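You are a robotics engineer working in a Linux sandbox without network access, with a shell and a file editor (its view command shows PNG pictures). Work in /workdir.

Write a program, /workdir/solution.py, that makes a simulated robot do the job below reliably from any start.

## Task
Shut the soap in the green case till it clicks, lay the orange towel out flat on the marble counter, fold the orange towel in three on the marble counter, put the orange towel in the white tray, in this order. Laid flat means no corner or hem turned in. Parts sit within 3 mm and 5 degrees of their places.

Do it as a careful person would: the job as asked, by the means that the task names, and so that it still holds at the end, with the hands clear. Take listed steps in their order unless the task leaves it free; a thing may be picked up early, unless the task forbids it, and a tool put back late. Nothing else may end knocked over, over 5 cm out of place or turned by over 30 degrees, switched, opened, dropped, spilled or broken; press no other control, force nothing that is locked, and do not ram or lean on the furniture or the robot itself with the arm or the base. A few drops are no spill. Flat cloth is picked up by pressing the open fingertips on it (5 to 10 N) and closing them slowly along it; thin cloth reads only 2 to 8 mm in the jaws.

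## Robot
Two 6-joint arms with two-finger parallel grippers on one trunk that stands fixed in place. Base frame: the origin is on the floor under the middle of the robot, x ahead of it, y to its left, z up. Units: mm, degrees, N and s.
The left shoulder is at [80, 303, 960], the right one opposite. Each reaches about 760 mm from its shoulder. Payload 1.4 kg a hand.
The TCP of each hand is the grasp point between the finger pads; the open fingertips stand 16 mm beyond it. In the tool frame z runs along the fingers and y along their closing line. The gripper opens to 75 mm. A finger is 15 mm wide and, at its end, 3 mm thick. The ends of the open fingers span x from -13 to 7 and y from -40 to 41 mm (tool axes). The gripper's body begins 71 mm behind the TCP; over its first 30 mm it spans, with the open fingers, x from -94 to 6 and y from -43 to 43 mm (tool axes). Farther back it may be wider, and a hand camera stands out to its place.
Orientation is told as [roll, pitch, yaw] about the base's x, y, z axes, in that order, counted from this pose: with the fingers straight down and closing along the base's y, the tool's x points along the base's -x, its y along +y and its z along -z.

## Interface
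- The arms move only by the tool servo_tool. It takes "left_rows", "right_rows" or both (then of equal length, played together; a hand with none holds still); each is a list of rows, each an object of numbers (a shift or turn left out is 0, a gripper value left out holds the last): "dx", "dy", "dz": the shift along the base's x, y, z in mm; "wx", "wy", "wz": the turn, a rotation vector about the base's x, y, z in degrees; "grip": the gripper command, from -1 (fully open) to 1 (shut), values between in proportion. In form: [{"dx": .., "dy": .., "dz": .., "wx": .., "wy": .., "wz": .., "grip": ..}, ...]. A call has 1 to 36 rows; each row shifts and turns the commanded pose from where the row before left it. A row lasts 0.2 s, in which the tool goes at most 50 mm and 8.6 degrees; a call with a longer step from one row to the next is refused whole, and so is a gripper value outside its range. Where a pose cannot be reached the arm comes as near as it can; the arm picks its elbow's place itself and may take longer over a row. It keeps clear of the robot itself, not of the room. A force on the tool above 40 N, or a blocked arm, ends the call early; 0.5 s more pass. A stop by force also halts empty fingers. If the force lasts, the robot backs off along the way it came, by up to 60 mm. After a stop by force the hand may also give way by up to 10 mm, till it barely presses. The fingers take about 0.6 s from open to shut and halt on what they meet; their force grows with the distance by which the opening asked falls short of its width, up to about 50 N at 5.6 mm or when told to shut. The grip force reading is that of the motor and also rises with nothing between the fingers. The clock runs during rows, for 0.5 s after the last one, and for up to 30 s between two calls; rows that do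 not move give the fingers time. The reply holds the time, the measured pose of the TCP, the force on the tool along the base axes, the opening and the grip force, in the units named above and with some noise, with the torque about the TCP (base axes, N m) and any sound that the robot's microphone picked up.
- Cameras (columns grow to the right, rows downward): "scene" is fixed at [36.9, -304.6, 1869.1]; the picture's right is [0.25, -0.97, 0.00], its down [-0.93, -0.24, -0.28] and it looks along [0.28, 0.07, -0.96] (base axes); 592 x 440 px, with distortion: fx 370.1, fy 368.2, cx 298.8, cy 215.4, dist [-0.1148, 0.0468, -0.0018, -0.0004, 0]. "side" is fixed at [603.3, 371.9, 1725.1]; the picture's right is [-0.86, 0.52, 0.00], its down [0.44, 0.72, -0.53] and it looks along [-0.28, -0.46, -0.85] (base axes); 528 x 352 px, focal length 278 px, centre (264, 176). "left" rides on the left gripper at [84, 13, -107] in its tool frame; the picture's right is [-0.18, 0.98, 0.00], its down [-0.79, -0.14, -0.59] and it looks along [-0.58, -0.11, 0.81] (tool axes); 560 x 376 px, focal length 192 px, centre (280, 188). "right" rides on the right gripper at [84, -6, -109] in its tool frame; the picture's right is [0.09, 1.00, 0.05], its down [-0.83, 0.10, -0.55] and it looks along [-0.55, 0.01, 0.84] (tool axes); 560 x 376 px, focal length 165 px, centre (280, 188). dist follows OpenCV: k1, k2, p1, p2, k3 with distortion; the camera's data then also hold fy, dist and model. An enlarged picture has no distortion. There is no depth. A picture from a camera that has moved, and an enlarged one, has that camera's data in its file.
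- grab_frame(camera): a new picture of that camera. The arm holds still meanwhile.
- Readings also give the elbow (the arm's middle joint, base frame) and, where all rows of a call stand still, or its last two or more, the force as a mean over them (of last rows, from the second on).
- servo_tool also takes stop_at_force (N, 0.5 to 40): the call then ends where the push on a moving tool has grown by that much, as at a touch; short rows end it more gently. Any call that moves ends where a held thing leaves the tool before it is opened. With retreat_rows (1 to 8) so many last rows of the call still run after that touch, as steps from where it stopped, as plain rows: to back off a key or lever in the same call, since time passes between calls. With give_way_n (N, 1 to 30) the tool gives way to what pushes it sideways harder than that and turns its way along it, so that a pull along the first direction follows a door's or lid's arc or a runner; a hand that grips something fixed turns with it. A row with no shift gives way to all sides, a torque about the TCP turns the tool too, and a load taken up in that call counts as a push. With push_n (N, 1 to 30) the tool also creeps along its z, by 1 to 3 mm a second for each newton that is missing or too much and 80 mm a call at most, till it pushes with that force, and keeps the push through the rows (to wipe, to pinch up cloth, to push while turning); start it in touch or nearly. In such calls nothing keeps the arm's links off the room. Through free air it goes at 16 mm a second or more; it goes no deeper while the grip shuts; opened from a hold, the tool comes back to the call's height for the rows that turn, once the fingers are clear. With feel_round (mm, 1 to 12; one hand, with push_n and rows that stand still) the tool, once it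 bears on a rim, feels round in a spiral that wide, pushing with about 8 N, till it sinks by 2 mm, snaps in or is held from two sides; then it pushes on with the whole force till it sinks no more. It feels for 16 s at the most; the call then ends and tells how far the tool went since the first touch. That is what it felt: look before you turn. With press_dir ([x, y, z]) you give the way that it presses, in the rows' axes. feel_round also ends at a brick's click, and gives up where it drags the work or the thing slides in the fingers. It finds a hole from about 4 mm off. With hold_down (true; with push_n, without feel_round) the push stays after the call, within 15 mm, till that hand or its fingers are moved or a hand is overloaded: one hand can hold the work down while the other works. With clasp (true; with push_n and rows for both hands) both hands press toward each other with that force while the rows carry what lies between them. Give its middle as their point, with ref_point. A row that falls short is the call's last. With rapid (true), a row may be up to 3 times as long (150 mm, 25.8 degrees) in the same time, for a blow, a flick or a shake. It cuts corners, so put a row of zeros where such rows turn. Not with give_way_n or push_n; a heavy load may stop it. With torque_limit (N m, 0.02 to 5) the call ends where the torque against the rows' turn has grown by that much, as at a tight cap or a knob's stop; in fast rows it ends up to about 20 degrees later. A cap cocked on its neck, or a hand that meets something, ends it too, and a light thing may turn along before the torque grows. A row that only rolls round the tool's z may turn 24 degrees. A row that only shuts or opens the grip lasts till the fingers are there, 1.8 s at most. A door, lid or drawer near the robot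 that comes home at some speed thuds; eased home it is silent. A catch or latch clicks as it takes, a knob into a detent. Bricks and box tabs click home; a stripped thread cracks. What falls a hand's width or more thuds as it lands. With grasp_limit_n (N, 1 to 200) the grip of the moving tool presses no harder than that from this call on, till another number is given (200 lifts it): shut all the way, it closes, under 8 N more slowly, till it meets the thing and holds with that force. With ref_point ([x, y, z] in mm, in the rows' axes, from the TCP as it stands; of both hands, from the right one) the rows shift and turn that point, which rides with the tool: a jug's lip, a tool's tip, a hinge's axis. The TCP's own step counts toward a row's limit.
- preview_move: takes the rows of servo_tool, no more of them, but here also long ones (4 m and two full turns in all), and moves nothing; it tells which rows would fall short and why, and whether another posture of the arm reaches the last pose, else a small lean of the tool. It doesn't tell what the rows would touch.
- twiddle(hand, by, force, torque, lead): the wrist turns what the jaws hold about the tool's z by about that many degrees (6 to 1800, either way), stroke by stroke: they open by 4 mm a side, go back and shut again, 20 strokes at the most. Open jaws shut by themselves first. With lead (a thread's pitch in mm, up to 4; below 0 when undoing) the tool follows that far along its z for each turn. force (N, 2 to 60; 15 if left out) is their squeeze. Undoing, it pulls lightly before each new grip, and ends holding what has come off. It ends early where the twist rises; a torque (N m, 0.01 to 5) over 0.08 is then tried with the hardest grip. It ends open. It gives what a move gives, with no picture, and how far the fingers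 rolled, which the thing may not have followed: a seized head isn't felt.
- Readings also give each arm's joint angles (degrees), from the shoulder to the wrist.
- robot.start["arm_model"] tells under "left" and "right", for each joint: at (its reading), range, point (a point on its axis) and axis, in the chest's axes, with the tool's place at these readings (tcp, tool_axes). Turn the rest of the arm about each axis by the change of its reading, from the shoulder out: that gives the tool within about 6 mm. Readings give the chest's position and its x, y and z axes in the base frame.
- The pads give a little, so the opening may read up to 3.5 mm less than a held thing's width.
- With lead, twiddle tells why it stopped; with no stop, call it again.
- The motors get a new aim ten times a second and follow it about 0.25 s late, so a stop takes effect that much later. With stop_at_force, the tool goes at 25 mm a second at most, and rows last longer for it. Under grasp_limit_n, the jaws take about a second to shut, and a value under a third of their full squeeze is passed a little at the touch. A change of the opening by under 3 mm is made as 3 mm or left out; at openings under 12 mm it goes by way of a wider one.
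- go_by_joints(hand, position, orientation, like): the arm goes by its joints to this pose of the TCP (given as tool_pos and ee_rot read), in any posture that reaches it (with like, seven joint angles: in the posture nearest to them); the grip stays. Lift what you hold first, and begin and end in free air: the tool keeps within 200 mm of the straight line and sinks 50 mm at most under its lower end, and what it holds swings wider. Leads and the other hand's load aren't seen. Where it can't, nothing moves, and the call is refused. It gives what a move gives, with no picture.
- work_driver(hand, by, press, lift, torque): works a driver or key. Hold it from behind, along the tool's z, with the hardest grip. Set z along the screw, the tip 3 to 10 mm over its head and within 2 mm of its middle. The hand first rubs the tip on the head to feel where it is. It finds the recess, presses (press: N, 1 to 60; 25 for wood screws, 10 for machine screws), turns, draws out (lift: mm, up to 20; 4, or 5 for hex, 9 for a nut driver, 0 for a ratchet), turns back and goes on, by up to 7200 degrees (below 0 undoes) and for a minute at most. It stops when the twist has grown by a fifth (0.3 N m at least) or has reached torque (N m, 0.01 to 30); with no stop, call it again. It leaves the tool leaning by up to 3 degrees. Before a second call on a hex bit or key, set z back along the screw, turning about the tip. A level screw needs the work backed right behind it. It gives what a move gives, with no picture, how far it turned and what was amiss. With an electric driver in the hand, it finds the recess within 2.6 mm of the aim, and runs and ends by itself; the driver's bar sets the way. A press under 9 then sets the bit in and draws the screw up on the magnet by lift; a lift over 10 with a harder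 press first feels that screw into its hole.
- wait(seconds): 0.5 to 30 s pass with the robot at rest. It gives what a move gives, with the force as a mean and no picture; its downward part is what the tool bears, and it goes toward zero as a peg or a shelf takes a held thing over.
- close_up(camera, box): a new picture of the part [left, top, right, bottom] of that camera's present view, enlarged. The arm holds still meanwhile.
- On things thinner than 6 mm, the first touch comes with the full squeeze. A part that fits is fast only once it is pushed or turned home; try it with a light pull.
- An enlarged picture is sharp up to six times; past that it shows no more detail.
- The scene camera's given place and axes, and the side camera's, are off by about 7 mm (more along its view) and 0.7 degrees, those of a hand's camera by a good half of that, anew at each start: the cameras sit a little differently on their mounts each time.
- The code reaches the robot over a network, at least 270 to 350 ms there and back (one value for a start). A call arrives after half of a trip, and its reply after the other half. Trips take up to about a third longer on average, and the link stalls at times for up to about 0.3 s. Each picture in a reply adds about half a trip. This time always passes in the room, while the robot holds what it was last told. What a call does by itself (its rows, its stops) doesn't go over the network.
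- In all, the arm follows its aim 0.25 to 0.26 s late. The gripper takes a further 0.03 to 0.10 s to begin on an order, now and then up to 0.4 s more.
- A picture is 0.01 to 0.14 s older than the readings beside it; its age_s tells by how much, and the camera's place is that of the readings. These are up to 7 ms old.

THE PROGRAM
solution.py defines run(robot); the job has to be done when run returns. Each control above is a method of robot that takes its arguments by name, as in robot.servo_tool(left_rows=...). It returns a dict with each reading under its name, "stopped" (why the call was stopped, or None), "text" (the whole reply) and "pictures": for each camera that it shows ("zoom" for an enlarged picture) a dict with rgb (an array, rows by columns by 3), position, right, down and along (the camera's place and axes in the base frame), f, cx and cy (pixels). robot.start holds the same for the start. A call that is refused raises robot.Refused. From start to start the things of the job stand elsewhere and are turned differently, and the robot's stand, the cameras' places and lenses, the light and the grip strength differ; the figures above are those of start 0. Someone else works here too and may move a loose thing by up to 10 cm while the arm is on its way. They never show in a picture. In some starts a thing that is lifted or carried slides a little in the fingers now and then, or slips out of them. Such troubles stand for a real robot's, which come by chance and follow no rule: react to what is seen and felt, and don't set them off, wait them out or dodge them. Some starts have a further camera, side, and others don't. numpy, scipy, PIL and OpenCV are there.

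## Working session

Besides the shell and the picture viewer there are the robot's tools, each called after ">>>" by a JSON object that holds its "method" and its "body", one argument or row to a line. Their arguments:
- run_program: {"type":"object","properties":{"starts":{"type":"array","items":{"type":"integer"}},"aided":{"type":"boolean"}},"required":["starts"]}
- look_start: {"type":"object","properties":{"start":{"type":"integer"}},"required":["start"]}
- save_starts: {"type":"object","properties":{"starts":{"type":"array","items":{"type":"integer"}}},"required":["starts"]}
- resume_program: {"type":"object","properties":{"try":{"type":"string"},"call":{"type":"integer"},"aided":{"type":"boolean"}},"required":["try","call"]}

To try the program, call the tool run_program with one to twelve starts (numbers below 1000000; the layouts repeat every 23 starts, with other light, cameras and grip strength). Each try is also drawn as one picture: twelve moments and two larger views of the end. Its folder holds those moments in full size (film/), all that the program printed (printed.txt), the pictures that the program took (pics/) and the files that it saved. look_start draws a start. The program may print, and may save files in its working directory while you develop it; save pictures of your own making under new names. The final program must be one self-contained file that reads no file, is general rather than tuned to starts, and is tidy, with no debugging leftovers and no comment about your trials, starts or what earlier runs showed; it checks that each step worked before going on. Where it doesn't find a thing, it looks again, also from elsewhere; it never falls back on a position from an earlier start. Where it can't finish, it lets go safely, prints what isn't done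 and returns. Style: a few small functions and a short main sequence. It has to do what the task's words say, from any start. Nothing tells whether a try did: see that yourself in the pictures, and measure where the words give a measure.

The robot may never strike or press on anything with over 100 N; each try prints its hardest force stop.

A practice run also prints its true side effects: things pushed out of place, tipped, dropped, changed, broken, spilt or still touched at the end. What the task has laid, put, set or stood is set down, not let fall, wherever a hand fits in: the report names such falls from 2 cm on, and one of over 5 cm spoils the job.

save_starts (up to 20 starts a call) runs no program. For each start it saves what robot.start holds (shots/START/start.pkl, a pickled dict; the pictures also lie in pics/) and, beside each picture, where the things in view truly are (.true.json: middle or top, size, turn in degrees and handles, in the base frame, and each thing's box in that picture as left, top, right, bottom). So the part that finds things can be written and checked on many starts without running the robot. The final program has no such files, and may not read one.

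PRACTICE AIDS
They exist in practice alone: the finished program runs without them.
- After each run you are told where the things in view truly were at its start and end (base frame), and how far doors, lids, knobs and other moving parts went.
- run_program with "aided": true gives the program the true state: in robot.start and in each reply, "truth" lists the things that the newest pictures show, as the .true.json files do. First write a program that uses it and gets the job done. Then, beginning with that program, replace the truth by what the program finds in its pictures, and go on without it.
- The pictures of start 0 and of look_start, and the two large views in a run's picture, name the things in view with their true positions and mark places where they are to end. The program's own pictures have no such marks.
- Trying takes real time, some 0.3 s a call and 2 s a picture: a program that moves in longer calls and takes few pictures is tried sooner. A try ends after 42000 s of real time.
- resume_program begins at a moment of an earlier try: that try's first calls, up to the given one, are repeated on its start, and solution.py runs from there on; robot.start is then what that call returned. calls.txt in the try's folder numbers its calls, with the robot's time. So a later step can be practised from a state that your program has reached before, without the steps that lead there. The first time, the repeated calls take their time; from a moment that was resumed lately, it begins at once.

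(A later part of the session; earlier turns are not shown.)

```bash
cd /workdir && cat src/b_see.py src/c_counter.py
```

```text
from a_arm import *


# ---------------------------------------------------------------- pictures

def project(camera, points):
    """Pixel coordinates of points in the base frame."""
    local = (np.asarray(points, float) - camera["position"]) @ camera_axes(camera)
    x, y = (local[..., i] / np.maximum(local[..., 2], 1.0) for i in (0, 1))
    if "dist" in camera:
        k1, k2, p1, p2, k3 = camera["dist"]
        r = np.minimum(x * x + y * y, 2.0)
        gain = 1 + k1 * r + k2 * r**2 + k3 * r**3
        x, y = x * gain + 2 * p1 * x * y + p2 * (r + 2 * x * x), y * gain + p1 * (r + 2 * y * y) + 2 * p2 * x * y
    return np.stack([camera["f"] * x + camera["cx"], camera.get("fy", camera["f"]) * y + camera["cy"]], -1) - 0.5


def camera_axes(camera):
    return np.column_stack([camera["right"], camera["down"], camera["along"]])


def sample(image, pixels):
    pixels = np.asarray(pixels, np.float32)
    return cv2.remap(image, pixels[..., 0], pixels[..., 1], cv2.INTER_LINEAR, borderMode=cv2.BORDER_REPLICATE)


def in_picture(camera, pixels, margin=0):
    return np.all((pixels >= margin) & (pixels <= np.array(camera["rgb"].shape[1::-1]) - 1 - margin), -1)


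class TopView:
    """Pictures laid onto a level plane round a point; columns run along x, rows along y."""

    def __init__(self, middle, half, step):
        self.origin, self.step = np.asarray(middle, float) - np.r_[np.broadcast_to(half, 2), 0], step
        columns, rows = (2 * np.broadcast_to(half, 2) / step).astype(int)
        self.points = self.place(np.stack(np.meshgrid(np.arange(columns), np.arange(rows)), -1))
        self.rgb = np.zeros((rows, columns, 3), np.float32)
        self.seen = np.zeros((rows, columns), bool)

    def add(self, camera):
        pixels = project(camera, self.points)
        new = in_picture(camera, pixels, 1) & ~self.seen
        self.rgb[new] = sample(camera["rgb"], pixels)[new]
        self.seen, self.eye = self.seen | new, camera["position"]
        return self

    def place(self, pixels):
        pixels = np.asarray(pixels, float)
        return self.origin + self.step * np.concatenate([pixels, 0 * pixels[..., :1]], -1)

    def lowered(self, place, level):
        """Where a point at this level lies that shows at this place in the view."""
        ray = np.r_[place[:2], self.origin[2]] - self.eye
        return self.eye + ray * (level - self.eye[2]) / ray[2]

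    def pixel(self, points):
        return (np.asarray(points)[..., :2] - self.origin[:2]) / self.step

    def under_towel(self, close):
        """Where in this view the towel of a closer view lies, with a margin."""
        return grown(sample(np.uint8(close.towel), close.pixel(self.points)) > 0, 4)


def survey(robot, middle, half, step=1.0):
    """A sharp top view, pieced together from close-ups of the scene camera."""
    view, scene = TopView(middle, half, step), robot.start["pictures"]["scene"]
    size = np.array(scene["rgb"].shape[1::-1], float)
    tile = 0.9 * size * min(1.0, step * scene["f"] / np.linalg.norm(scene["position"] - middle))
    pixels = project(scene, view.points[::8, ::8]).reshape(-1, 2)
    pixels = pixels[in_picture(scene, pixels)]
    if len(pixels) == 0:
        return view
    low, high = np.maximum(pixels.min(0) - 4, 0), np.minimum(pixels.max(0) + 4, size)
    tile = (high - low) / np.ceil((high - low) / tile - 0.15).clip(1)
    for cell in np.unique((pixels - low) // tile, axis=0):
        box = np.r_[np.maximum(low + cell * tile - 3, 0), np.minimum(low + (cell + 1) * tile + 3, size)]
        view.add(robot.close_up(camera="scene", box=box.tolist())["pictures"]["zoom"])
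    return view


def blur(image, sigma):
    return cv2.GaussianBlur(np.asarray(image, np.float32), (0, 0), sigma)


def grown(mask, radius):
    """The mask grown by so many pixels; shrunk if the radius is negative."""
    if radius < 0:
        return ~grown(~mask, -radius)
    return cv2.distanceTransform((~mask).astype(np.uint8), cv2.DIST_L2, 5) <= radius


def blobs(mask, least=1):
    """The connected parts of a mask with at least so many pixels, largest first."""
    _, labels, stats, _ = cv2.connectedComponentsWithStats(mask.astype(np.uint8))
    return [labels == i for i in 1 + np.argsort(-stats[1:, 4]) if stats[i, 4] >= least]


def outline(mask):
    contours, _ = cv2.findContours(mask.astype(np.uint8), cv2.RETR_EXTERNAL, cv2.CHAIN_APPROX_NONE)
    return max(contours, key=len)[:, 0].astype(np.float32)


def shades(rgb, where=None):
    """Brightness, redness (against green) and yellowness (green against blue), as logs relative to the marble."""
    logs = np.log(blur(rgb, 0.7) + 6)
    values = np.stack([logs.max(-1), logs[..., 0] - logs[..., 1], logs[..., 1] - logs[..., 2]], -1)
    pale = values.reshape(-1, 3)[::7] if where is None else values[where][::7]
    pale = pale[(np.abs(pale[:, 1] - 0.05) < 0.3) & (pale[:, 1] + pale[:, 2] < 0.5)]
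    if len(pale) > 20:
        values -= np.median(pale[pale[:, 0] > np.percentile(pale[:, 0], 95) - 0.45], 0)
    return np.moveaxis(values, -1, 0)


def veins(view):
    """The marble's pattern in a top view, and where bare marble shows."""
    bright, red, yellow = shades(view.rgb, view.seen)
    bare = grown(view.seen & (bright > -0.6) & (np.abs(red) < 0.13) & (np.abs(yellow) < 0.2), -3)
    weight, tint = bare.astype(np.float32), red + yellow - 0.5 * bright
    fine, coarse = (blur(tint * weight, s) / (blur(weight, s) + 1e-3) for s in (1.2, 5.0))
    return np.clip(fine - coarse, -0.05, 0.05) * weight, bare


def moved_camera(camera, position, axes):
    return dict(camera, position=position, right=axes[:, 0], down=axes[:, 1], along=axes[:, 2])


def match_veins(camera, chart, middle, search):
    """Pairs of places on the chart and pixels of the camera that show the same veins."""
    view, half = TopView(middle, 220, chart.step).add(camera), 18
    pattern, bare = veins(view)
    cover = cv2.blur(bare.astype(np.float32), (2 * half, 2 * half))
    padded, places, pixels = np.pad(chart.pattern, search + half), [], []
    for row in range(half, len(pattern) - half, half):
        for column in range(half, len(pattern) - half, half):
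            place = view.place([column, row])
            x, y = np.round(chart.pixel(place)).astype(int)
            if cover[row, column] < 0.65 or not (0 <= y < chart.seen.shape[0] and 0 <= x < chart.seen.shape[1]):
                continue
            scores = cv2.matchTemplate(padded[y:y + 2 * (search + half), x:x + 2 * (search + half)],
                                       pattern[row - half:row + half, column - half:column + half],
                                       cv2.TM_CCORR_NORMED)
            _, best, _, (u, v) = cv2.minMaxLoc(scores[1:-1, 1:-1])
            if best > 0.45:
                cuts = scores[v + 1, u:u + 3], scores[v:v + 3, u + 1]
                fine = [(c - a) / max(4 * b - 2 * a - 2 * c, 1e-3) for a, b, c in cuts]
                places.append(chart.place(np.array([x + u, y + v]) + 1 - search + np.clip(fine, -1, 1)))
                pixels.append(project(camera, place))
    return np.array(places), np.array(pixels)


def locate_camera(camera, chart):
    """The hand camera with its place and axes as the marble's veins tell them, or None."""
    lens = np.array([[camera["f"], 0, camera["cx"] - 0.5], [0, camera["f"], camera["cy"] - 0.5], [0, 0, 1]])
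    middle = np.r_[(camera["position"] + 100 * camera["along"])[:2], chart.origin[2]]
    for search, tolerance in ((55, 5.0), (6, 2.0)):
        places, pixels = match_veins(camera, chart, middle, search)
        if len(places) < 10:
            return None
        _, good = cv2.findHomography(places[:, :2], pixels, cv2.RANSAC, tolerance, maxIters=5000)
        if good is None or good.sum() < 10:
            return None
        axes = camera_axes(camera)
        turn, shift = cv2.solvePnPRefineLM(places[good[:, 0] > 0] - middle, pixels[good[:, 0] > 0], lens, None,
                                           cv2.Rodrigues(axes.T)[0], axes.T @ (middle - camera["position"])[:, None])
        axes = cv2.Rodrigues(turn)[0].T
        camera = moved_camera(camera, middle - axes @ shift[:, 0], axes)
        camera["matches"] = int(good.sum())
    return camera


def fingertips(camera, guesses):
    """Pixels of the two fingertips: the ends of the dark grey wedges that rise from the picture's foot."""
    bright, red, yellow = shades(camera["rgb"])
    across = unit(guesses[1] - guesses[0])
    outward, found = np.array([across[1], -across[0]]), []
    for guess in guesses:
        near = np.linalg.norm(np.indices(bright.shape)[::-1] - guess[:, None, None], axis=0) < 0.11 * camera["f"]
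        dark, pale = np.percentile(bright[near], [2, 65])
        wedges = blobs(near & (np.exp(bright) < 0.6 * np.exp(dark) + 0.4 * np.exp(pale)), 100)
        if pale - dark < 0.3 or not wedges:
            return None
        points = np.argwhere(wedges[0])[:, ::-1]
        height = points @ outward
        found.append(points[height > np.sort(height)[-5] - 0.006 * camera["f"]].mean(0))
    return np.array(found)


OPEN_TIPS = np.array([[4.0, -38.3, 0.0], [4.0, 38.3, 0.0]])


def mount_error(camera, place, axes):
    """How far the hand camera sits from its stated place, in tool axes, told by the open fingertips."""
    tips = place + OPEN_TIPS @ axes.T
    found = fingertips(camera, project(camera, tips))
    if found is None:
        return None
    fit = optimize.least_squares(lambda e: (project(camera, tips - axes @ e) - found).ravel(), np.zeros(3))
    return fit.x if np.linalg.norm(fit.x) < 30 and np.abs(fit.fun).max() < 5 else None


def find_oblong(view, fill, size, yaws):
    """Score, middle and heading of the oblong of this size that has the sharpest rim and the most fill."""
    bright, red, yellow = shades(view.rgb, view.seen)
    reach, (long, short), options = int(0.6 * max(fill.shape)), (np.array(size[:2]) / 2 / view.step).astype(int), []
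    grid = view.step * np.moveaxis(np.mgrid[-reach:reach, -reach:reach, :1][..., 0], 0, -1)
    for yaw in yaws:
        places = view.points.mean((0, 1)) + grid @ rot(-UP * yaw)
        pixels, rims = view.pixel(places), []
        tones = sample(np.dstack([bright, red + yellow]), pixels)
        for axis, half, length in ((0, long, short), (1, short, long)):
            steps = np.gradient(tones, axis=axis).clip(-0.03, 0.03)
            steps = ndimage.uniform_filter1d(steps, int(1.6 * length), 1 - axis)
            rims += [np.roll(blur(np.abs(steps).sum(-1), 1), shift, axis) for shift in (half, -half)]
        inside = cv2.blur(sample(np.float32(fill), pixels), (int(1.75 * short), int(1.85 * long)))
        scores = np.mean(np.sqrt(rims), 0)**2 * inside
        options.append((scores.max(), places.reshape(-1, 3)[scores.argmax()], yaw))
    return max(options, key=lambda option: option[0])
from b_see import *


# ---------------------------------------------------------------- the counter

LENGTH, WIDTH = 390.0, 240.0                 # of the towel
HAND_BOX = np.array([[-94, -50, -260], [110, 50, -87]])         # round a hand's body and camera, in tool axes
LEVEL = 765.0                                # the counter's level in the top views, to which the hands calibrate
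CRUISE = 945.0                               # with the fingertips at this level a hand passes over everything


def orange_cloth(view, where):
    """Mask of the large orange thing near the middle of a top view, or None."""
    bright, red, yellow = shades(view.rgb, where)
    warm, remote = red + yellow, 300 + np.linalg.norm(view.points - view.points.mean((0, 1)), axis=-1)
    vivid = where & (red > 0.1) & (yellow > 0.1) & (warm + red > 0.77)
    cores = blobs(grown(vivid, -4 / view.step), 5000 / view.step**2)
    if not cores:
        return None
    core = max(cores, key=lambda blob: np.sum((warm[blob] / remote[blob])**2))
    warm, red = warm / np.median(warm[core]), red / np.median(red[core])
    rich = ((warm > 0.45) & (red > 0.5) | (warm > 0.8) & (red > 0.3)) & (yellow > 0.03) & grown(core, 25 / view.step)
    rich &= where | view.seen & (bright > np.median(bright[core]) - 0.3)
    return ndimage.binary_fill_holes(blobs(grown(grown(rich, -1.5), 1.5))[0])


def front_edge(view):
    """A point on the counter's front edge, and the heading that leads from it onto the counter."""
    bright, red, yellow = shades(view.rgb, view.seen)
    marble = view.seen & (bright > -0.35) & (np.abs(red) < 0.08) & (np.abs(yellow) < 0.14)
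    tone = (bright - np.abs(red) - np.abs(yellow)).astype(np.float32)
    middle, best = view.points.mean((0, 1)), []
    depth, length = np.meshgrid(np.arange(-400, 200, view.step), np.arange(-700, 700, 8.0))
    for angle in np.arange(-15, 15, 0.25):
        pixels = view.pixel(middle + depth[..., None] * toward(angle) + length[..., None] * toward(angle + 90))
        tones, bare = sample(tone, pixels), sample(marble.astype(np.float32), pixels)
        inside = ndimage.uniform_filter1d(bare, 4, axis=1)[:, 7:]
        scores = (np.clip(np.abs(tones[:, 4:-3] - tones[:, :-7]) - 0.03, 0, 0.15) * inside).mean(0)
        best.append((scores.max(), angle, depth[0, scores.argmax() + 3]))
    _, angle, depth = max(best)
    return middle + depth * toward(angle), angle


class Counter:
    """The marble top, with places on it told as depth from its front edge, side along that edge, and height."""

    def __init__(self, robot, hands):
        self.robot, self.hands = robot, hands
        park(hands)
        self.origin, self.yaw = front_edge(self.overview())
        self.axes = rot(UP * self.yaw)
        self.find_room()
        hands[0].post = hands[1].post = self.find_post()
        self.chart = survey(robot, self.at(170, self.end - 320), (250, 440))
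        depth, side, _ = np.moveaxis(self.local(self.chart.points), -1, 0)
        self.chart.pattern = veins(self.chart)[0] * (depth > 20) * (side > self.end - 580)

    def at(self, depth, side, height=0.0):
        return self.origin + self.axes @ [depth, side, height]

    def local(self, points):
        return (points - self.origin) @ self.axes

    def behind_edge(self, view):
        return view.seen & (self.local(view.points)[..., 0] > 0)

    def overview(self):
        return TopView([500, 0, LEVEL], (420, 1000), 3).add(self.robot.grab_frame(camera="scene")["pictures"]["scene"])

    def views(self, middle, half, step=1.0):
        """Top views of a place, for as long as more are wanted: by the scene camera, wider, and by a hand's."""
        yield survey(self.robot, middle, half, step)
        yield survey(self.robot, middle, np.add(half, 100), step)
        hand = nearest(self.hands, middle)
        wrist = np.interp(np.linalg.norm(middle - hand.root), [450, 850], [85, 58])
        hand.play(hand.swing_to([heading(middle - hand.root), -10, 90, wrist, 0, 0]))
        view = TopView(middle, np.add(half, 100), step).add(hand.picture())
        park(self.hands)
        yield view

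    def look(self):
        """Takes the hands away and returns a fresh top view of the towel, with its mask and its points."""
        park(self.hands)
        rough = self.overview()
        towel = orange_cloth(rough, self.behind_edge(rough))
        for view in self.views(self.at(150, -300) if towel is None else rough.points[towel].mean(0), (220, 300)):
            view.towel = orange_cloth(view, self.behind_edge(view))
            if view.towel is not None:
                self.view, view.cloth = view, view.points[view.towel]
                return view
        raise Failed("the towel is not in sight")

    def find_room(self):
        """Notes the things round the towel, and the left end, the middle and the far side of the room they leave."""
        close, view = self.look(), self.overview()
        places, (bright, red, yellow) = self.local(view.points), shades(view.rgb, self.behind_edge(view))
        taken = (np.abs(red + yellow) > 0.17) | (np.abs(red) > 0.15) | (bright < -0.7)
        taken &= view.seen & (places[..., 0] > 20) & ~view.under_towel(close)
        taken = grown(grown(taken, -3), 3)
        self.things, self.case, self.rim = places[taken], places[taken & (red < -0.15)], np.zeros((0, 3))
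        heap, sides = self.local(close.cloth)[:, 1], self.things[self.things[:, 0] < 170, 1]
        self.end = sides[sides > heap.max() + 50].min(initial=heap.min() + 650)
        self.middle = np.clip(self.local(np.zeros(3))[1], self.end - 340, self.end - 230)
        behind = self.things[np.abs(self.things[:, 1] - self.middle) < LENGTH / 2 + 10, 0]
        self.far = np.clip(behind.min(initial=300) - 3, WIDTH - 8, WIDTH + 18)

    def find_post(self):
        """Points along the blue lever that stands upright behind the soap's board, if there is one."""
        view = survey(self.robot, self.at(350, self.end + 20, 55), 130, 2)
        _, red, yellow = shades(view.rgb, view.seen)
        for lever in blobs((red + yellow < -0.27) & (red < -0.06) & (yellow < -0.06), 80)[:1]:
            distances = np.linalg.norm((view.points[lever] - view.eye + 200 * self.axes[:, 0])[:, :2], axis=1)
            foot = view.points[lever][distances < distances.min() + 35].mean(0)
            return np.linspace(foot, foot + self.axes @ [0, -30, 190], 12)
        return np.zeros((0, 3))


class Hand(Arm):
    """An arm that checks by its camera where its fingertips truly are."""

    def __init__(self, robot, side):
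        super().__init__(robot, side)
        self.mount, self.post = np.zeros(3), np.zeros((0, 3))

    def clearance(self, tip, axes):
        """How much more than a safe distance the hand's body keeps from the post."""
        points = (self.post - tip) @ axes
        return np.linalg.norm(points - np.clip(points, *HAND_BOX), axis=1).min(initial=np.inf) - 26

    def slack(self, tip, axes):
        return min(super().slack(tip, axes), self.clearance(tip, axes))

    def yaw(self):
        return heading(self.goal[1][:, 1]) - 90

    def picture(self, points=None, margin=20):
        """A picture from the hand's camera, enlarged round these points in the tool frame if any are given."""
        if points is None:
            camera = self.robot.grab_frame(camera=self.side)["pictures"][self.side]
        else:
            whole, (tip, axes) = self.robot.start["pictures"][self.side], self.reading(self.robot.start)
            pixels = project(whole, self.root + tip + points @ axes.T)
            box = np.clip([pixels.min(0) - margin, pixels.max(0) + margin], 0, whole["rgb"].shape[1::-1])
            camera = self.robot.close_up(camera=self.side, box=box.ravel().tolist())["pictures"]["zoom"]
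        (read, read_axes), (tip, axes) = self.reading(), self.pose()
        seat = (camera["position"] - self.root - read) @ read_axes + self.mount
        return moved_camera(camera, tip + axes @ seat, axes @ read_axes.T @ camera_axes(camera))

    def find_fingertips(self):
        error = mount_error(self.picture(OPEN_TIPS, 32), *self.pose())
        if error is not None:
            self.mount = self.mount + error
        return error is not None

    def sight(self, chart):
        """Corrects the hand's pose by the marble's veins; tells whether they were recognised."""
        camera, (tip, axes) = self.picture(), self.pose()
        found = locate_camera(camera, chart)
        if found is None or found["matches"] < 30:
            DBG("sight", found and found["matches"])
            return False
        turn = rotvec(camera_axes(found) @ camera_axes(camera).T)
        shift = found["position"] + rot(turn) @ (tip - camera["position"]) - tip
        DBG("sight", self.side, found["matches"], shift, turn)
        if np.linalg.norm(turn) > (2.5 if self.error.any() else 12):
            return False
        self.correct(tip + shift, rot(turn) @ axes, 0.6 + (50 / found["matches"])**3)
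        return True

    def calibrate(self, counter, spot):
        """Finds out, over a bare spot of the marble, where the fingertips truly are: by sight, then by touch."""
        axes = self.leaning(spot, tool_axes(heading(spot - self.root), 5))
        self.play([grip_row(75)] + self.travel(spot + 70 * UP, axes))
        if not (self.find_fingertips() and self.sight(counter.chart)):
            return False
        self.play([grip_row(10)] + self.line(spot + 15 * UP, speed=100) + self.line(spot - 10 * UP, speed=30))
        height = self.pose()[0][2] - spot[2] - 3 * abs(axes[2, 0])
        DBG("say", "mount", self.mount, "touch", height.round(1), axes[2, 0].round(2))
        self.move(spot + 70 * UP, speed=100)
        self.mount += np.clip(height, -8, 8) * axes[2]
        self.error[8] -= np.clip(height, -8, 8)
        self.goal = self.forward(self.aim)
        return True

    def leaning(self, tip, axes):
        """These axes, leaned outward as far as the reach to tip and the post demand, and back from the trunk."""
        for lean in np.arange(0, 85, 1.5):
            leaned = rot(toward(heading(tip - self.root) - 90) * lean) @ axes
            _, _, elbow, wrist, _, _ = self.joints(tip, leaned)
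            reached = elbow > LOW[2] + np.interp(tip[2], [850, 1200], [5, 25]) and wrist < HIGH[3] - 2
            if reached and (lean > 30 or self.clearance(tip, leaned) > 0):
                break
        return next((back for lean in range(0, 31, 2) for back in [rot([0, lean, 0]) @ leaned]
                     if self.room(tip, back) > 0), leaned)

    def rise(self, level=CRUISE):
        """Rows that take the fingertips straight up to this level, if they are well below it."""
        above = np.r_[self.goal[0][:2], level]
        return self.line(above, self.leaning(above, self.goal[1])) if self.goal[0][2] < level - 30 else []

    def travel(self, tip, axes):
        """Rows that take the fingertips up, over, and down to tip."""
        above = np.r_[tip[:2], CRUISE]
        return self.rise() + self.swing_to(self.joints(above, self.leaning(above, axes))) + self.line(tip, axes)


def nearest(hands, *places):
    return min(hands, key=lambda hand: max(np.linalg.norm(place - hand.root) for place in places))


def park(hands):
    """Swings the arms up and out to the sides, clear of the counter and of the scene camera's view."""
    rows = [hand.rise() + hand.swing_to([75 * np.sign(hand.root[1]), 0, 95, 80, 0, 0]) for hand in hands]
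    if max(map(len, rows)) > 1:
        together(hands, rows)
    for hand in hands:
        DBG("sight", "park", hand.side, hand.aim + hand.bias - hand.posture(), hand.bias)
        if np.abs(hand.aim + hand.bias - hand.posture()).max() > 2.5:
            hand.resync()
```

```bash
cd /workdir && cat src/d_towel.py
```

```text
from c_counter import *


# ---------------------------------------------------------------- the towel

Corner = namedtuple("Corner", "flaw place inward angle")
Oblong = namedtuple("Oblong", "middle yaw deep wide gap")
Pinch = namedtuple("Pinch", "flaw hand corner tip yaw lean opening turn")
CROWDED = 50                                 # the flaw of a pinch that is only made for want of any other


def cloth_corners(view):
    """The corners of the towel's outline, the cleanest right angles first."""
    edge = ndimage.gaussian_filter1d(outline(view.towel), 1.0, axis=0, mode="wrap")
    run = np.r_[0, np.cumsum(np.linalg.norm(np.diff(edge, axis=0), axis=1))]
    edge = view.place(np.column_stack([np.interp(np.arange(0, run[-1], 1 / view.step), run, c) for c in edge.T]))
    chord = np.linalg.norm(np.roll(edge, 14, 0) - np.roll(edge, -14, 0), axis=1)
    creases = ndimage.gaussian_gradient_magnitude(np.log(view.rgb[..., 1] + 6), 1.5)
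    inner, corners = grown(view.towel, -5), []
    for i in np.flatnonzero((chord < 25) & (chord == ndimage.minimum_filter1d(chord, 21, mode="wrap"))):
        legs = [edge[(i + way * np.arange(3, 26)) % len(edge)] for way in (1, -1)]
        ways = [unit(leg[-6:].mean(0) - leg[:6].mean(0)) for leg in legs]
        inward = unit(ways[0] + ways[1])
        near = inner & (np.linalg.norm(view.points - edge[i] - 25 * inward, axis=-1) < 20)
        if view.towel[np.linalg.norm(view.points - edge[i] - 8 * inward, axis=-1) < 2].sum() < 5 or near.sum() < 100:
            continue
        bow = sum(np.std(np.cross(leg - leg[0], way)[:, 2]) for leg, way in zip(legs, ways))
        angle = np.degrees(np.arccos(ways[0] @ ways[1]))
        flaw = abs(angle - 90) / 20 + bow / 1.5 + np.percentile(creases[near], 95) / 0.06
        corners.append(Corner(flaw, edge[i], heading(inward), angle))
    return sorted(corners, key=lambda corner: corner.flaw)


def farthest(view, direction):
    return view.cloth[np.argmax(view.cloth @ direction)]


def towel_end(view, place, flaw=1.5):
    """The end of the towel at this place of its outline, as a Corner."""
    near = view.cloth[np.linalg.norm(view.cloth - place, axis=1) < 55]
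    return Corner(flaw, place, heading(near.mean(0) - place), 360 * len(near) * view.step**2 / (np.pi * 55**2))


def towel_ends(view):
    """The left and the right end of a towel that lies drawn out."""
    left = farthest(view, toward(90))
    right = view.cloth[np.argmax(np.linalg.norm(view.cloth - left, axis=1))]
    return towel_end(view, left), towel_end(view, right)


def hidden_hem(view, start, end):
    """The share of the best nearly straight line between two corners along which no hem shows."""
    along, across = np.meshgrid(np.linspace(0.04, 0.96, 70), np.arange(-50.0, 51), indexing="ij")
    places = start + along[..., None] * (end - start) + across[..., None] * unit(np.cross(UP, end - start))
    tones = sample(blur(np.log(view.rgb[..., 1] + 6) - view.towel, 0.8), view.pixel(places))
    costs = np.clip(1.3 - np.abs(np.gradient(tones, axis=1)) / 0.04, 0, 1)
    costs[[0, -1]] += np.maximum(np.abs(across[0]) - 14, 0)
    total, bend = costs[0], 0.04 * np.subtract.outer(across[0], across[0])**2
    for cost in costs[1:]:
        total = cost + (total + bend).min(1)
    return total.min() / len(costs)


def crowding(counter, tip, yaw, lean):
    """How much is in the way of a pinch: the counter's edge, other things, the soap case, the tray's rim."""
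    place, axes = counter.local(tip), rot(UP * (yaw - counter.yaw))
    count = int(place[0] < 3 + 22 * abs(axes[0, 1]))
    for points, behind in ((counter.things, 15), (counter.case, 170 if lean > 25 else 15), (counter.rim, 25)):
        ahead, aside, _ = ((points - place) @ axes).T
        count += np.any((np.abs(aside) < 44) & (-behind < ahead) & (ahead < 40 - lean / 2))
    return count


def least_lean(hand, tip, yaw):
    """How far a hand turned to this yaw has to lean to set both fingertips down at tip; infinite if it cannot."""
    for lean in range(0, 41, 5):
        if min(hand.slack(tip + UP * rise, tool_axes(yaw, lean)) for rise in (-10, 50)) > 2:
            return lean
    return np.inf


def plan_pinch(counter, hand, corner, turn, goal):
    """The best Pinch at a corner that leaves the wrist room to turn it so far on the way to goal, or None."""
    tip, pointed, options = corner.place + 33 * toward(corner.inward), corner.angle < 75, []
    for yaw in heading(tip - hand.root) + np.arange(-110, 111, 10):
        lean, facing = least_lean(hand, tip, yaw), np.cos(np.radians(yaw - corner.inward))
        if lean < np.inf:
            flaw = (1 - facing**2) * (4.0 if pointed else 1.5) + 0.3 * max(facing, 0) + lean / 40
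            flaw += CROWDED * crowding(counter, tip, yaw, lean)
            flaw += max(abs(yaw + turn - heading(goal - hand.root)) - 105, 0) / 40
            options.append(Pinch(flaw, hand, corner, tip, yaw, lean, 64 if pointed else 56, turn))
    return min(options, key=lambda option: option.flaw, default=None)


def poise(counter, hand, tip, axes, opening):
    """Brings the fingertips, so far open, above a spot."""
    rows = hand.travel(tip + 60 * UP, axes)
    hand.play([rows[0] | grip_row(opening)] + rows[1:])
    hand.sight(counter.chart)


def press(hand, tip, axes=None):
    """Sets the fingertips down on the spot below them."""
    hand.move(tip + 25 * UP, axes, 100)
    hand.settle(2.5, 2)
    hand.move(tip - 5 * UP, axes, 50)
    DBG("press", hand, tip)


def pinch(counter, plan):
    """Presses the open fingertips on the cloth and shuts them along it; tells whether they hold it."""
    hand, axes = plan.hand, tool_axes(plan.yaw, plan.lean)
    poise(counter, hand, plan.tip, hand.leaning(plan.tip + 60 * UP, axes), plan.opening)
    press(hand, plan.tip, axes)
    if not hand.play([grip_row(plan.opening * share) for share in (0.75, 0.5, 0.25, 0)], grasp_limit_n=200):
        hand.play([grip_row(0)])
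    DBG("shut", hand)
    return hand.width() > 2.4


def carry_rows(hand, tips, yaw):
    """Rows through these places of the fingertips, turning to upright at this yaw on the way."""
    start = hand.goal[1]
    tilt = unit(np.cross(-UP, start[:, 2])) * np.degrees(np.arccos(min(-start[2, 2], 1)))
    first = hand.aim[0] + wrapped(heading((rot(-tilt) @ start)[:, 1]) - 90 - hand.aim[0])
    reach = heading(tips[-1] - hand.root)
    last = reach + np.clip((first if yaw is None else yaw) - reach, -112, 112)
    shares = np.arange(1, len(tips) + 1) / len(tips)
    turns = [rot(tilt * (1 - share)) @ tool_axes(first + (last - first) * share) for share in shares]
    return hand.through([hand.joints(tip, hand.leaning(tip, axes)) for tip, axes in zip(tips, turns)])


def carry(hands, *stations, yaws=None, speed=150.0):
    """Moves the fingertips of these hands in step through stations, each of which has a place for every hand."""
    rows = [[] for _ in hands]
    for tips in stations:
        count = 1 + int(max(np.linalg.norm(tip - hand.goal[0]) for hand, tip in zip(hands, tips)) / (0.2 * speed))
        for hand, tip, yaw, own in zip(hands, tips, yaws or [None, None], rows):
            own += carry_rows(hand, np.linspace(hand.goal[0], tip, max(count, 18 if yaws else 1) + 1)[1:], yaw)
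    return together(hands, rows)


def let_go(hands):
    together(hands, [[grip_row(58)]] * len(hands))
    carry(hands, [hand.goal[0] + 90 * UP for hand in hands])


def trail(counter, hand):
    """The way along which this hand can best trail the hanging towel onto the counter."""
    depth, side, _ = counter.local(hand.root)
    start = max(counter.end - 540, side - np.sqrt(max(690**2 - (100 - depth)**2, 0)))
    stop = min(counter.end - 65, side + np.sqrt(max(650**2 - (100 - depth)**2, 0)))
    return [counter.at(100, start + share * (stop - start), height)
            for share, height in ((0, 450), (0.22, 370), (0.82, 45), (1, 20))]


def trail_down(counter, hand, yaw):
    """Lifts the towel that the hand holds till it hangs free, and trails it onto the counter."""
    way = trail(counter, hand)
    carry([hand], way[:1], yaws=[yaw])
    carry([hand], way[1:2], way[2:3], speed=240)
    carry([hand], way[3:], yaws=[yaw - 90])
    let_go([hand])
    return way[-1:]


def put_down(counter, hands):
    """Lays the towel down if a hand still holds it, and frees the hands; returns where that hand lets go."""
    holder = next((hand for hand in hands[::-1] if 2 < hand.width() < 25 and counter.local(hand.goal[0])[2] > 60), None)
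    for hand in hands:
        if hand is not holder:
            let_go([hand])
            park([hand])
    return trail_down(counter, holder, holder.yaw()) if holder else []


def draw_out(counter, hands, corners):
    """Lifts the towel by the best of these corners and trails it along the counter; returns where that is put down."""
    options = []
    for hand, corner, lap in product(hands, corners, (-360, 0, 360)):
        way = trail(counter, hand)
        plan = plan_pinch(counter, hand, corner, wrapped(counter.yaw - corner.inward) + lap, way[0])
        if plan:
            options.append((corner.flaw + 0.4 * plan.flaw + max(380 - (way[-1] - way[0])[1], 0) / 30, plan))
    if not options:
        raise Failed("the towel is out of reach")
    _, plan = min(options, key=lambda option: option[0])
    lift = 150 if counter.local(plan.tip)[1] < counter.end else 380
    if pinch(counter, plan) and carry([plan.hand], [plan.tip + lift * UP]):
        return trail_down(counter, plan.hand, plan.yaw + plan.turn)
    return put_down(counter, [plan.hand])


def stretch(counter, plans):
    """Lifts two pinched corners and parts them till the cloth between is taut; returns half their distance."""
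    hands, yaws, least = [plan.hand for plan in plans], [plan.yaw + plan.turn for plan in plans], np.inf
    for half in np.arange(np.linalg.norm(plans[0].tip - plans[1].tip) / 2 - 20, 225, 8):
        if not carry(hands, [counter.at(100, counter.middle + side, 280) for side in (half, -half)], yaws=yaws):
            return None
        lag = 2 * half - np.linalg.norm(hands[0].pose()[0] - hands[1].pose()[0])
        least, yaws = min(least, lag), None
        DBG("say", "  |", round(2 * half), round(lag))
        if lag > least + 12:
            return half - (lag - least - 5) / 2
    return half


def sweep(counter, hand, side, toward_robot):
    """The way along which a hand, at this side of the counter, lays the hanging towel down."""
    far, (depth, own, _) = counter.far, counter.local(hand.root)
    if toward_robot:
        way = (far - 5, 260), (far - 5, 225), (far - 65, 185), (far - 190, 50), (far - 220, 20)
    else:
        inner, outer = (depth + np.sqrt(max(radius**2 - (side - own)**2, 0)) for radius in (150, 630))
        inner, outer = max(inner, -40), max(outer, 60)
        way = (inner, 250), (inner, 170), (min(far - 100, outer), 50), (min(far - 30, outer), 20)
    return [counter.at(depth, side, height) for depth, height in way]


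def spread(counter, plans, toward_robot):
    """Stretches the towel between two corners and lays it down; returns where these are put down."""
    hands = [plan.hand for plan in plans]
    lifted = all(pinch(counter, plan) for plan in plans) and carry(hands, [hand.goal[0] + 100 * UP for hand in hands])
    half = lifted and stretch(counter, plans)
    if half:
        sides = min(counter.middle, counter.end - 65 - half) + np.array([half, -half])
        stations = list(zip(*[sweep(counter, hand, side, toward_robot) for hand, side in zip(hands, sides)]))
        if carry(hands, *stations[:2]) and carry(hands, *stations[2:], speed=200):
            carry(hands, [tip - 18 * UP for tip in stations[-1]], speed=60)
            let_go(hands)
            return stations[-1]
    return put_down(counter, hands)


def lies_behind(left, right):
    """Whether the cloth runs away from the robot at the cleaner of these two corners."""
    return np.cross(right.place - left.place, toward(min(left, right, key=lambda corner: corner.flaw).inward))[2] > 0


def plan_pair(counter, hands, corners, inward):
    """Pinches for both hands at two corners that are to be turned till they point inward by this angle, or None."""
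    plans = [plan_pinch(counter, hand, corner, wrapped(counter.yaw - sign * inward - corner.inward),
                        counter.at(100, counter.middle + sign * 165))
             for hand, corner, sign in zip(hands, corners, (1, -1))]
    return plans if all(plan and plan.flaw < CROWDED for plan in plans) else None


def hem_pair(counter, hands, corners):
    """Pinches at the two ends of a long hem that lies free, or None."""
    options = []
    for left, right in product(corners, corners):
        way, flaws = right.place - left.place, sorted([left.flaw, right.flaw])
        if abs(np.linalg.norm(way) - LENGTH + 14) < 38 and way[1] < -150 and flaws[0] < 1.2 and flaws[1] < 1.6:
            hidden = hidden_hem(counter.view, left.place, right.place)
            DBG("say", "  pair", np.round([np.linalg.norm(way), 100 * hidden]))
            plans = hidden < 0.2 and plan_pair(counter, hands, (left, right), 45 if lies_behind(left, right) else 135)
            if plans:
                options.append((sum(flaws) + 5 * hidden + 0.3 * (plans[0].flaw + plans[1].flaw), plans))
    return min(options, key=lambda option: option[0], default=(0, None))[1]


def rectangle(counter):
    """The Oblong that the towel's outline makes; its gap is how far the cloth stays from the worst corner."""
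    view, middle = counter.view, counter.view.cloth.mean(0)
    angle = counter.yaw + wrapped(cv2.minAreaRect(outline(view.towel))[2] - counter.yaw, 90)
    local = (view.cloth - middle) @ rot(UP * angle)
    size = np.sqrt(12) * local.std(0)
    gap = max((size.sum() / 2 - (local @ [a, b, 0]).max()) / np.sqrt(2) for a in (1, -1) for b in (1, -1))
    return Oblong(middle, angle, size[0], size[1], gap)


def ripple(view):
    """How strongly ridges shade the towel: about 0.05 where it lies smooth."""
    weight, tone = np.float32(grown(view.towel, -6)), np.log(view.rgb[..., 1] + 6)
    fine, coarse = (blur(tone * weight, sigma) / (blur(weight, sigma) + 1e-3) for sigma in (2.5, 14))
    return np.percentile(np.abs(fine - coarse)[weight > 0], 99.5)


def poise_to_slide(counter, hand, spot, shift, opening):
    """Poises the hand over a spot. Far out it is shut and lies on its side, which keeps its camera off the counter."""
    reach = heading(spot - hand.root)
    ways = [(tool_axes(reach, lean), opening) for lean in range(5, 36, 5)]
    ways += [(tool_axes(reach + 80, lean, reach), 0) for lean in range(10, 66, 5)]
    places = spot - 20 * UP, spot + 25 * UP, spot + shift - 20 * UP, spot + shift + 25 * UP
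    reaching = (way for way in ways if min(hand.slack(tip, way[0]) for tip in places) > 3)
    poise(counter, hand, spot, *next(reaching, ways[-1]))


def slide(hand, spot, shift, force):
    """Presses on the thing at the spot below the fingertips and slides it, for as long as they stay on it."""
    press(hand, spot)
    goal, left = hand.pose()[0] + shift, np.linalg.norm(shift)
    going = hand.play(hand.bear_down(force) + [{}])
    while going and left > 4 and (hand.goal[0] - goal) @ unit(shift) < 40 and hand.pose()[0][2] > spot[2] - 10:
        jammed = np.linalg.norm(hand.reply[hand.side + "_contact_force"]) > 15 + force
        DBG("say", "  |", hand.reply[hand.side + "_contact_force"], round(left))
        going = hand.move(hand.goal[0] + (2.5 * UP if jammed else min(left + 4, 10) * unit(shift)), speed=55)
        left = (goal - hand.pose()[0]) @ unit(shift)
    DBG("true", hand, "slid")
    hand.play(hand.line(np.r_[hand.pose()[0][:2], hand.goal[0][2]]) + hand.bear_down(0) + hand.rise())


def smooth(counter, hands, shape):
    """Slides a hem of the spread towel outward where it is rucked up or overhangs; tells whether there was need."""
    (depths, sides, _), pulls = counter.local(counter.view.cloth).T, []
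    for offset, weight in ((0, 1.4), (150, 1), (-150, 1)):
        side = sides.mean() + offset
        near, far = np.percentile(depths[np.abs(sides - side) < 25], [0.5, 99.5])
        lack = max(min(WIDTH + 6 - (far - near), 120 * (ripple(counter.view) - 0.08)), 0)
        overhang = WIDTH - far if near < -3 else 0
        pulls.append((weight, min(counter.far - far, lack + overhang), counter.at(far - 30, side), 1))
        pulls.append((weight * 0.8, min(near + 12, lack), counter.at(near + 35, side), -1))
    _, length, spot, sign = max(pulls, key=lambda pull: pull[0] * pull[1])
    if length > 7:
        hand, shift = nearest(hands, spot), sign * length * toward(shape.yaw)
        DBG("say", "  smooth", sign * length.round())
        poise_to_slide(counter, hand, spot, shift, 50)
        slide(hand, spot, shift, 4)
    return length > 7


def open_further(counter, hands, held, by_hem, stuck):
    """Spreads the towel by a free hem or by its ends, or else draws it out; returns where it was let go.

    The corners by which it was last held count as second best, or not at all if that left it stuck."""
    view, corners = counter.view, cloth_corners(counter.view)
    for tip in held:
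        for i in np.flatnonzero([np.linalg.norm(corner.place - tip) < 70 for corner in corners])[:1]:
            corners[i] = corners[i]._replace(flaw=np.clip(corners[i].flaw, 1.3 if stuck else 1.1, 1.5))
    pair, ends = by_hem and hem_pair(counter, hands, corners), towel_ends(view)
    if pair:
        return spread(counter, pair, lies_behind(*[plan.corner for plan in pair]))
    if len(held) == 1:
        pair = np.linalg.norm(ends[0].place - ends[1].place) > 350 and plan_pair(counter, hands, ends, 90)
        if pair:
            return spread(counter, pair, False)
        corners.append(ends[1]._replace(flaw=0))
    corners += [towel_end(view, farthest(view, toward(way)), 5) for way in range(0, 360, 60)]
    corners.append(Corner(9, view.cloth.mean(0) - 33 * toward(0), 0, 180))
    return draw_out(counter, hands, [corner for corner in corners
                                     if all(np.linalg.norm(corner.place - tip) > 70 for tip in held)])


def lay_out(counter, hands):
    """Works at the towel until it lies flat."""
    held, strokes, spreads, before = [], 0, 0, 0.0
    for attempt in range(DBG("tries", 40)):
        view, shape = counter.look(), rectangle(counter)
        share = len(view.cloth) / (LENGTH * WIDTH)
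        DBG("look", counter)
        spread_out = share > 0.72 and shape.gap < 25 and shape.wide > LENGTH - 30
        if spread_out and strokes < 4 and smooth(counter, hands, shape):
            strokes += 1
        elif share > 0.96 and shape.gap < 12 and ripple(view) < 0.13 + 0.003 * attempt:
            return
        else:
            by_hem = spreads < 6 and (share > 1.1 * before or share > 0.8)
            held, strokes = open_further(counter, hands, held, by_hem, share < 1.03 * before), 0
            spreads, before = 0 if len(held) == 1 else spreads + 1, share * (len(held) == 2)
    raise Failed("the towel does not lie flat")
```

```bash
cd /workdir && cat src/e_fold.py; ls dev
```

```text
from d_towel import *


# ---------------------------------------------------------------- folding, and the tray

TRAY = np.array([305.0, 205.0, 25.0])


def turn_over(counter, hands, spot, goal):
    """Pinches the cloth between a spot and the hem behind it, and lays that spot face down at goal."""
    way, radius = toward(heading(goal - spot)), np.linalg.norm(goal - spot) / 2
    options = [(least_lean(hand, spot - 22 * way, yaw) + abs(skew) + np.linalg.norm(goal - hand.root) / 10, hand, yaw)
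               for hand, skew in product(hands, (0, -15, 15, -30, 30))
               for yaw in [counter.yaw + wrapped(heading(way) + 90 - counter.yaw, 180) + skew]]
    flaw, hand, yaw = min(options, key=lambda option: option[0])
    if flaw == np.inf:
        return False
    axes, shares = tool_axes(yaw, least_lean(hand, spot - 22 * way, yaw)), np.arange(1, 21) / 20
    poise(counter, hand, spot - 22 * way, axes, 46)
    press(hand, spot - 22 * way)
    rows = hand.line(hand.goal[0] + 22 * way, speed=20)
    hand.play([row | grip_row(width) for row, width in zip(rows, np.linspace(40, 0, len(rows)))] + [grip_row(0)])
    DBG("shut", hand)
    tips = [spot + share * (goal - spot) + 0.65 * radius * np.sin(np.pi * share) * UP for share in shares]
    postures = [hand.joints(tip, hand.leaning(tip, rot(np.cross(UP, way) * 55 * share) @ axes))
                for tip, share in zip(tips, shares)]
    carried = hand.width() > 2.4 and hand.play(hand.through(postures))
    hand.play([grip_row(36)] + hand.line(hand.goal[0] + 40 * way * carried + 40 * UP, speed=100))
    carry([hand], [hand.goal[0] + 50 * UP])
    return carried


def has_thirds(shape, thirds, leeway=1.0):
    """Whether the towel's outline is a neat oblong of so many thirds of its length."""
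    misfit = max(abs(shape.deep - WIDTH - 10), abs(shape.wide - thirds * LENGTH / 3 - 3))
    return max(shape.gap / 16, misfit / 25) < leeway


def fold_flap(counter, hands, turn, thirds, bare, height):
    """Folds one end of the towel in, corner by corner, till so many thirds are left; tells whether they are.

    The flap goes the way of this turn from the counter's depth, and leaves so much of the towel bare."""
    started = False
    for _ in range(5):
        view, shape = counter.view, rectangle(counter)
        DBG("look", counter)
        if has_thirds(shape, thirds + 1):
            way, away = toward(shape.yaw + turn), toward(shape.yaw)
            corner = shape.middle - shape.wide / 2 * way - shape.deep / 2 * away
            spot = corner + 40 * way + max(15, 8 - counter.local(corner)[0]) * away
            started = turn_over(counter, hands, spot, corner + (shape.wide - bare - 50) * way + 5 * away + height * UP)
        elif started and not has_thirds(shape, thirds):
            near, far = farthest(view, way - away), farthest(view, way + away)
            way, away = toward(heading(far - near) + turn), unit(far - near)
            loose = towel_end(view, farthest(view, -way))
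            turn_over(counter, hands, loose.place + 42 * toward(loose.inward),
                      far - (bare + 42) * way - 26 * away + height * UP)
        else:
            break
        counter.look()
    return has_thirds(rectangle(counter), thirds)


def fold_in_three(counter, hands):
    return fold_flap(counter, hands, -90, 2, LENGTH / 3 + 17, 35) and fold_flap(counter, hands, 90, 1, 4, 45)


def find_tray(counter):
    """The middle of the tray's floor and the heading of its long side: a plain white oblong with a sharp rim."""
    for view in counter.views(counter.at(190, counter.end + 270, TRAY[2]), 330, 2.5):
        bright, red, yellow = shades(view.rgb, counter.behind_edge(view))
        warm = red + yellow
        veined = blur(np.abs(blur(warm, 0.8) - blur(warm, 3.2)), 1.6)
        white = (view.seen & (bright > -0.4) & (warm > -0.25)) * np.clip(0.5 - 10 * warm, 0, 1)
        plain = np.where(view.under_towel(counter.view), 0.6, white / (1 + (veined / 0.008)**2))
        score, middle, yaw = find_oblong(view, plain, TRAY, counter.yaw + np.arange(-30, 31, 1.5))
        DBG("say", "tray", counter.local(middle), yaw, round(score, 3))
        if score > 0.011:
            middle = view.lowered(middle, counter.origin[2] + TRAY[2])
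            corners = middle + TRAY / 2 * [[1, 1, 0], [1, -1, 0], [-1, -1, 0], [-1, 1, 0]] @ rot(-UP * yaw)
            counter.rim = counter.local(np.linspace(corners, np.roll(corners, 1, 0), 30).reshape(-1, 3))
            return middle - (TRAY[2] - 4) * UP, yaw
    raise Failed("the tray is not in sight")


def plan_stack(hands, shape, goal, goal_yaw):
    """The best Pinch across the near end of the folded towel for laying it at goal, or None."""
    tip, options = shape.middle + (63 - shape.deep / 2) * toward(shape.yaw) + 6 * UP, []
    for hand, across, flip, lean in product(hands, (90, -90, 75, -75), (0, 180), range(0, 31, 5)):
        yaw, turn, end = shape.yaw + across, goal_yaw + flip - shape.yaw, goal - 50 * toward(goal_yaw + flip)
        last = tool_axes(yaw + turn, lean)
        leaned = hand.leaning(end, last)
        tilt = np.linalg.norm(rotvec(leaned @ last.T))
        slack = min(hand.slack(tip - 15 * UP, tool_axes(yaw, lean)), hand.slack(end, leaned))
        if tilt < min(35 - lean, 12) and slack > 1:
            options.append(Pinch(lean + 2 * tilt + flip / 10 - 1.5 * abs(across), hand, None, tip, yaw, lean, 70, turn))
    return min(options, key=lambda option: option.flaw, default=None)


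def move_stack(counter, plan, shape, goal):
    """Lifts the folded towel by one end and lays it down at goal from its other end on.

    A step back spreads the short end, and the fingers stroke their pinch out as they open."""
    hand, away = plan.hand, toward(shape.yaw + plan.turn)
    first, last = (tool_axes(plan.yaw + turn, plan.lean) for turn in (0, plan.turn))

    def go(tip, axes, speed=150):
        return hand.line(tip, hand.leaning(tip, axes), speed)

    if pinch(counter, plan) and hand.width() > 7:
        rows = go(plan.tip + 50 * toward(shape.yaw) + 110 * UP, first)
        rows += go(plan.tip + 90 * toward(shape.yaw) + 265 * UP, first) + go(goal + 20 * away + 265 * UP, last)
        for along, height in ((110, 195), (82, 145), (-24, 60), (18, 14), (-52, 8), (-52, -8)):
            rows += go(goal + along * away + height * UP, last, 100 if height > 50 else 60)
        if hand.play(rows):
            rows = hand.line(hand.goal[0] - 25 * away + 6 * UP, rot(np.cross(away, UP) * 12) @ last, speed=15)
            hand.play([row | grip_row(width) for row, width in zip(rows, np.linspace(14, 72, len(rows)))])
    hand.play([grip_row(72)] + hand.rise(hand.goal[0][2] + 90))


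def put_in_tray(counter, hands):
    """Lays the folded towel in the tray, and by its other end again if need be; tells whether it lies there neatly.

    Where neither hand reaches both it and the tray, it is first laid where the other hand can take over."""
    ends = [counter.yaw]
    for attempt in range(8):
        shape, (goal, yaw) = rectangle(counter), find_tray(counter)
        DBG("look", counter)
        inside = np.all(np.abs((counter.view.cloth - goal) @ rot(UP * yaw)) < TRAY / 2)
        if inside and has_thirds(shape, 1, min(0.72 + 0.12 * attempt, 1.2)):
            return True
        middle = counter.view.lowered(shape.middle, LEVEL + 15) - 15 * UP
        shapes = [shape._replace(middle=middle, yaw=end + wrapped(shape.yaw - end, 180)) for end in ends]
        goals = (goal, yaw), (counter.at(130, counter.end - 80), counter.yaw)
        moves = [(plan_stack(hands, end, *place), end, place[0]) for place, end in product(goals, shapes)]
        move = next((move for move in moves if move[0]), None)
        if not (move and has_thirds(shape, 1, 2.2)):
            break
        move_stack(counter, *move)
        ends = move[1].yaw + move[0].turn + np.array([180, 0])
        counter.look()
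    return False


__pycache__
build.py
cal115.pkl
cal117.pkl
cal120.pkl
cal121.pkl
cal13.pkl
cal15.pkl
cal18.pkl
cal2.pkl
cal27.pkl
cal3.pkl
cal45.pkl
cal5.pkl
dbg.py
dg.sh
e1.py
ed.py
exp_flat1.py
exp_flat2.py
fake.py
geo.py
h_base.py
h_tray.py
harness.py
hooks.py
lib.py
looks.py
mk.sh
mont.py
pick.py
posts.pkl
sg.sh
sheet.py
sheet2.py
st.py
strip.sh
t1.py
t10.py
t11.py
t12.py
t13.py
t14.py
t15.py
t16.py
t17.py
t18.py
t19.py
t2.py
t20.py
t21.py
t22.py
t23.py
t24.py
t25.py
t26.py
t27.py
t3.py
t4.py
t40.py
t41.py
t42.py
t43.py
t44.py
t45.py
t46.py
t47.py
t48.py
t49.py
t5.py
t50.py
t6.py
t60.py
t61.py
t62.py
t63.py
t64.py
t7.py
t70.py
t71.py
t72.py
t73.py
t74.py
t75.py
t8.py
t9.py
tw.sh
x_stack.py
x_stack2.py
```

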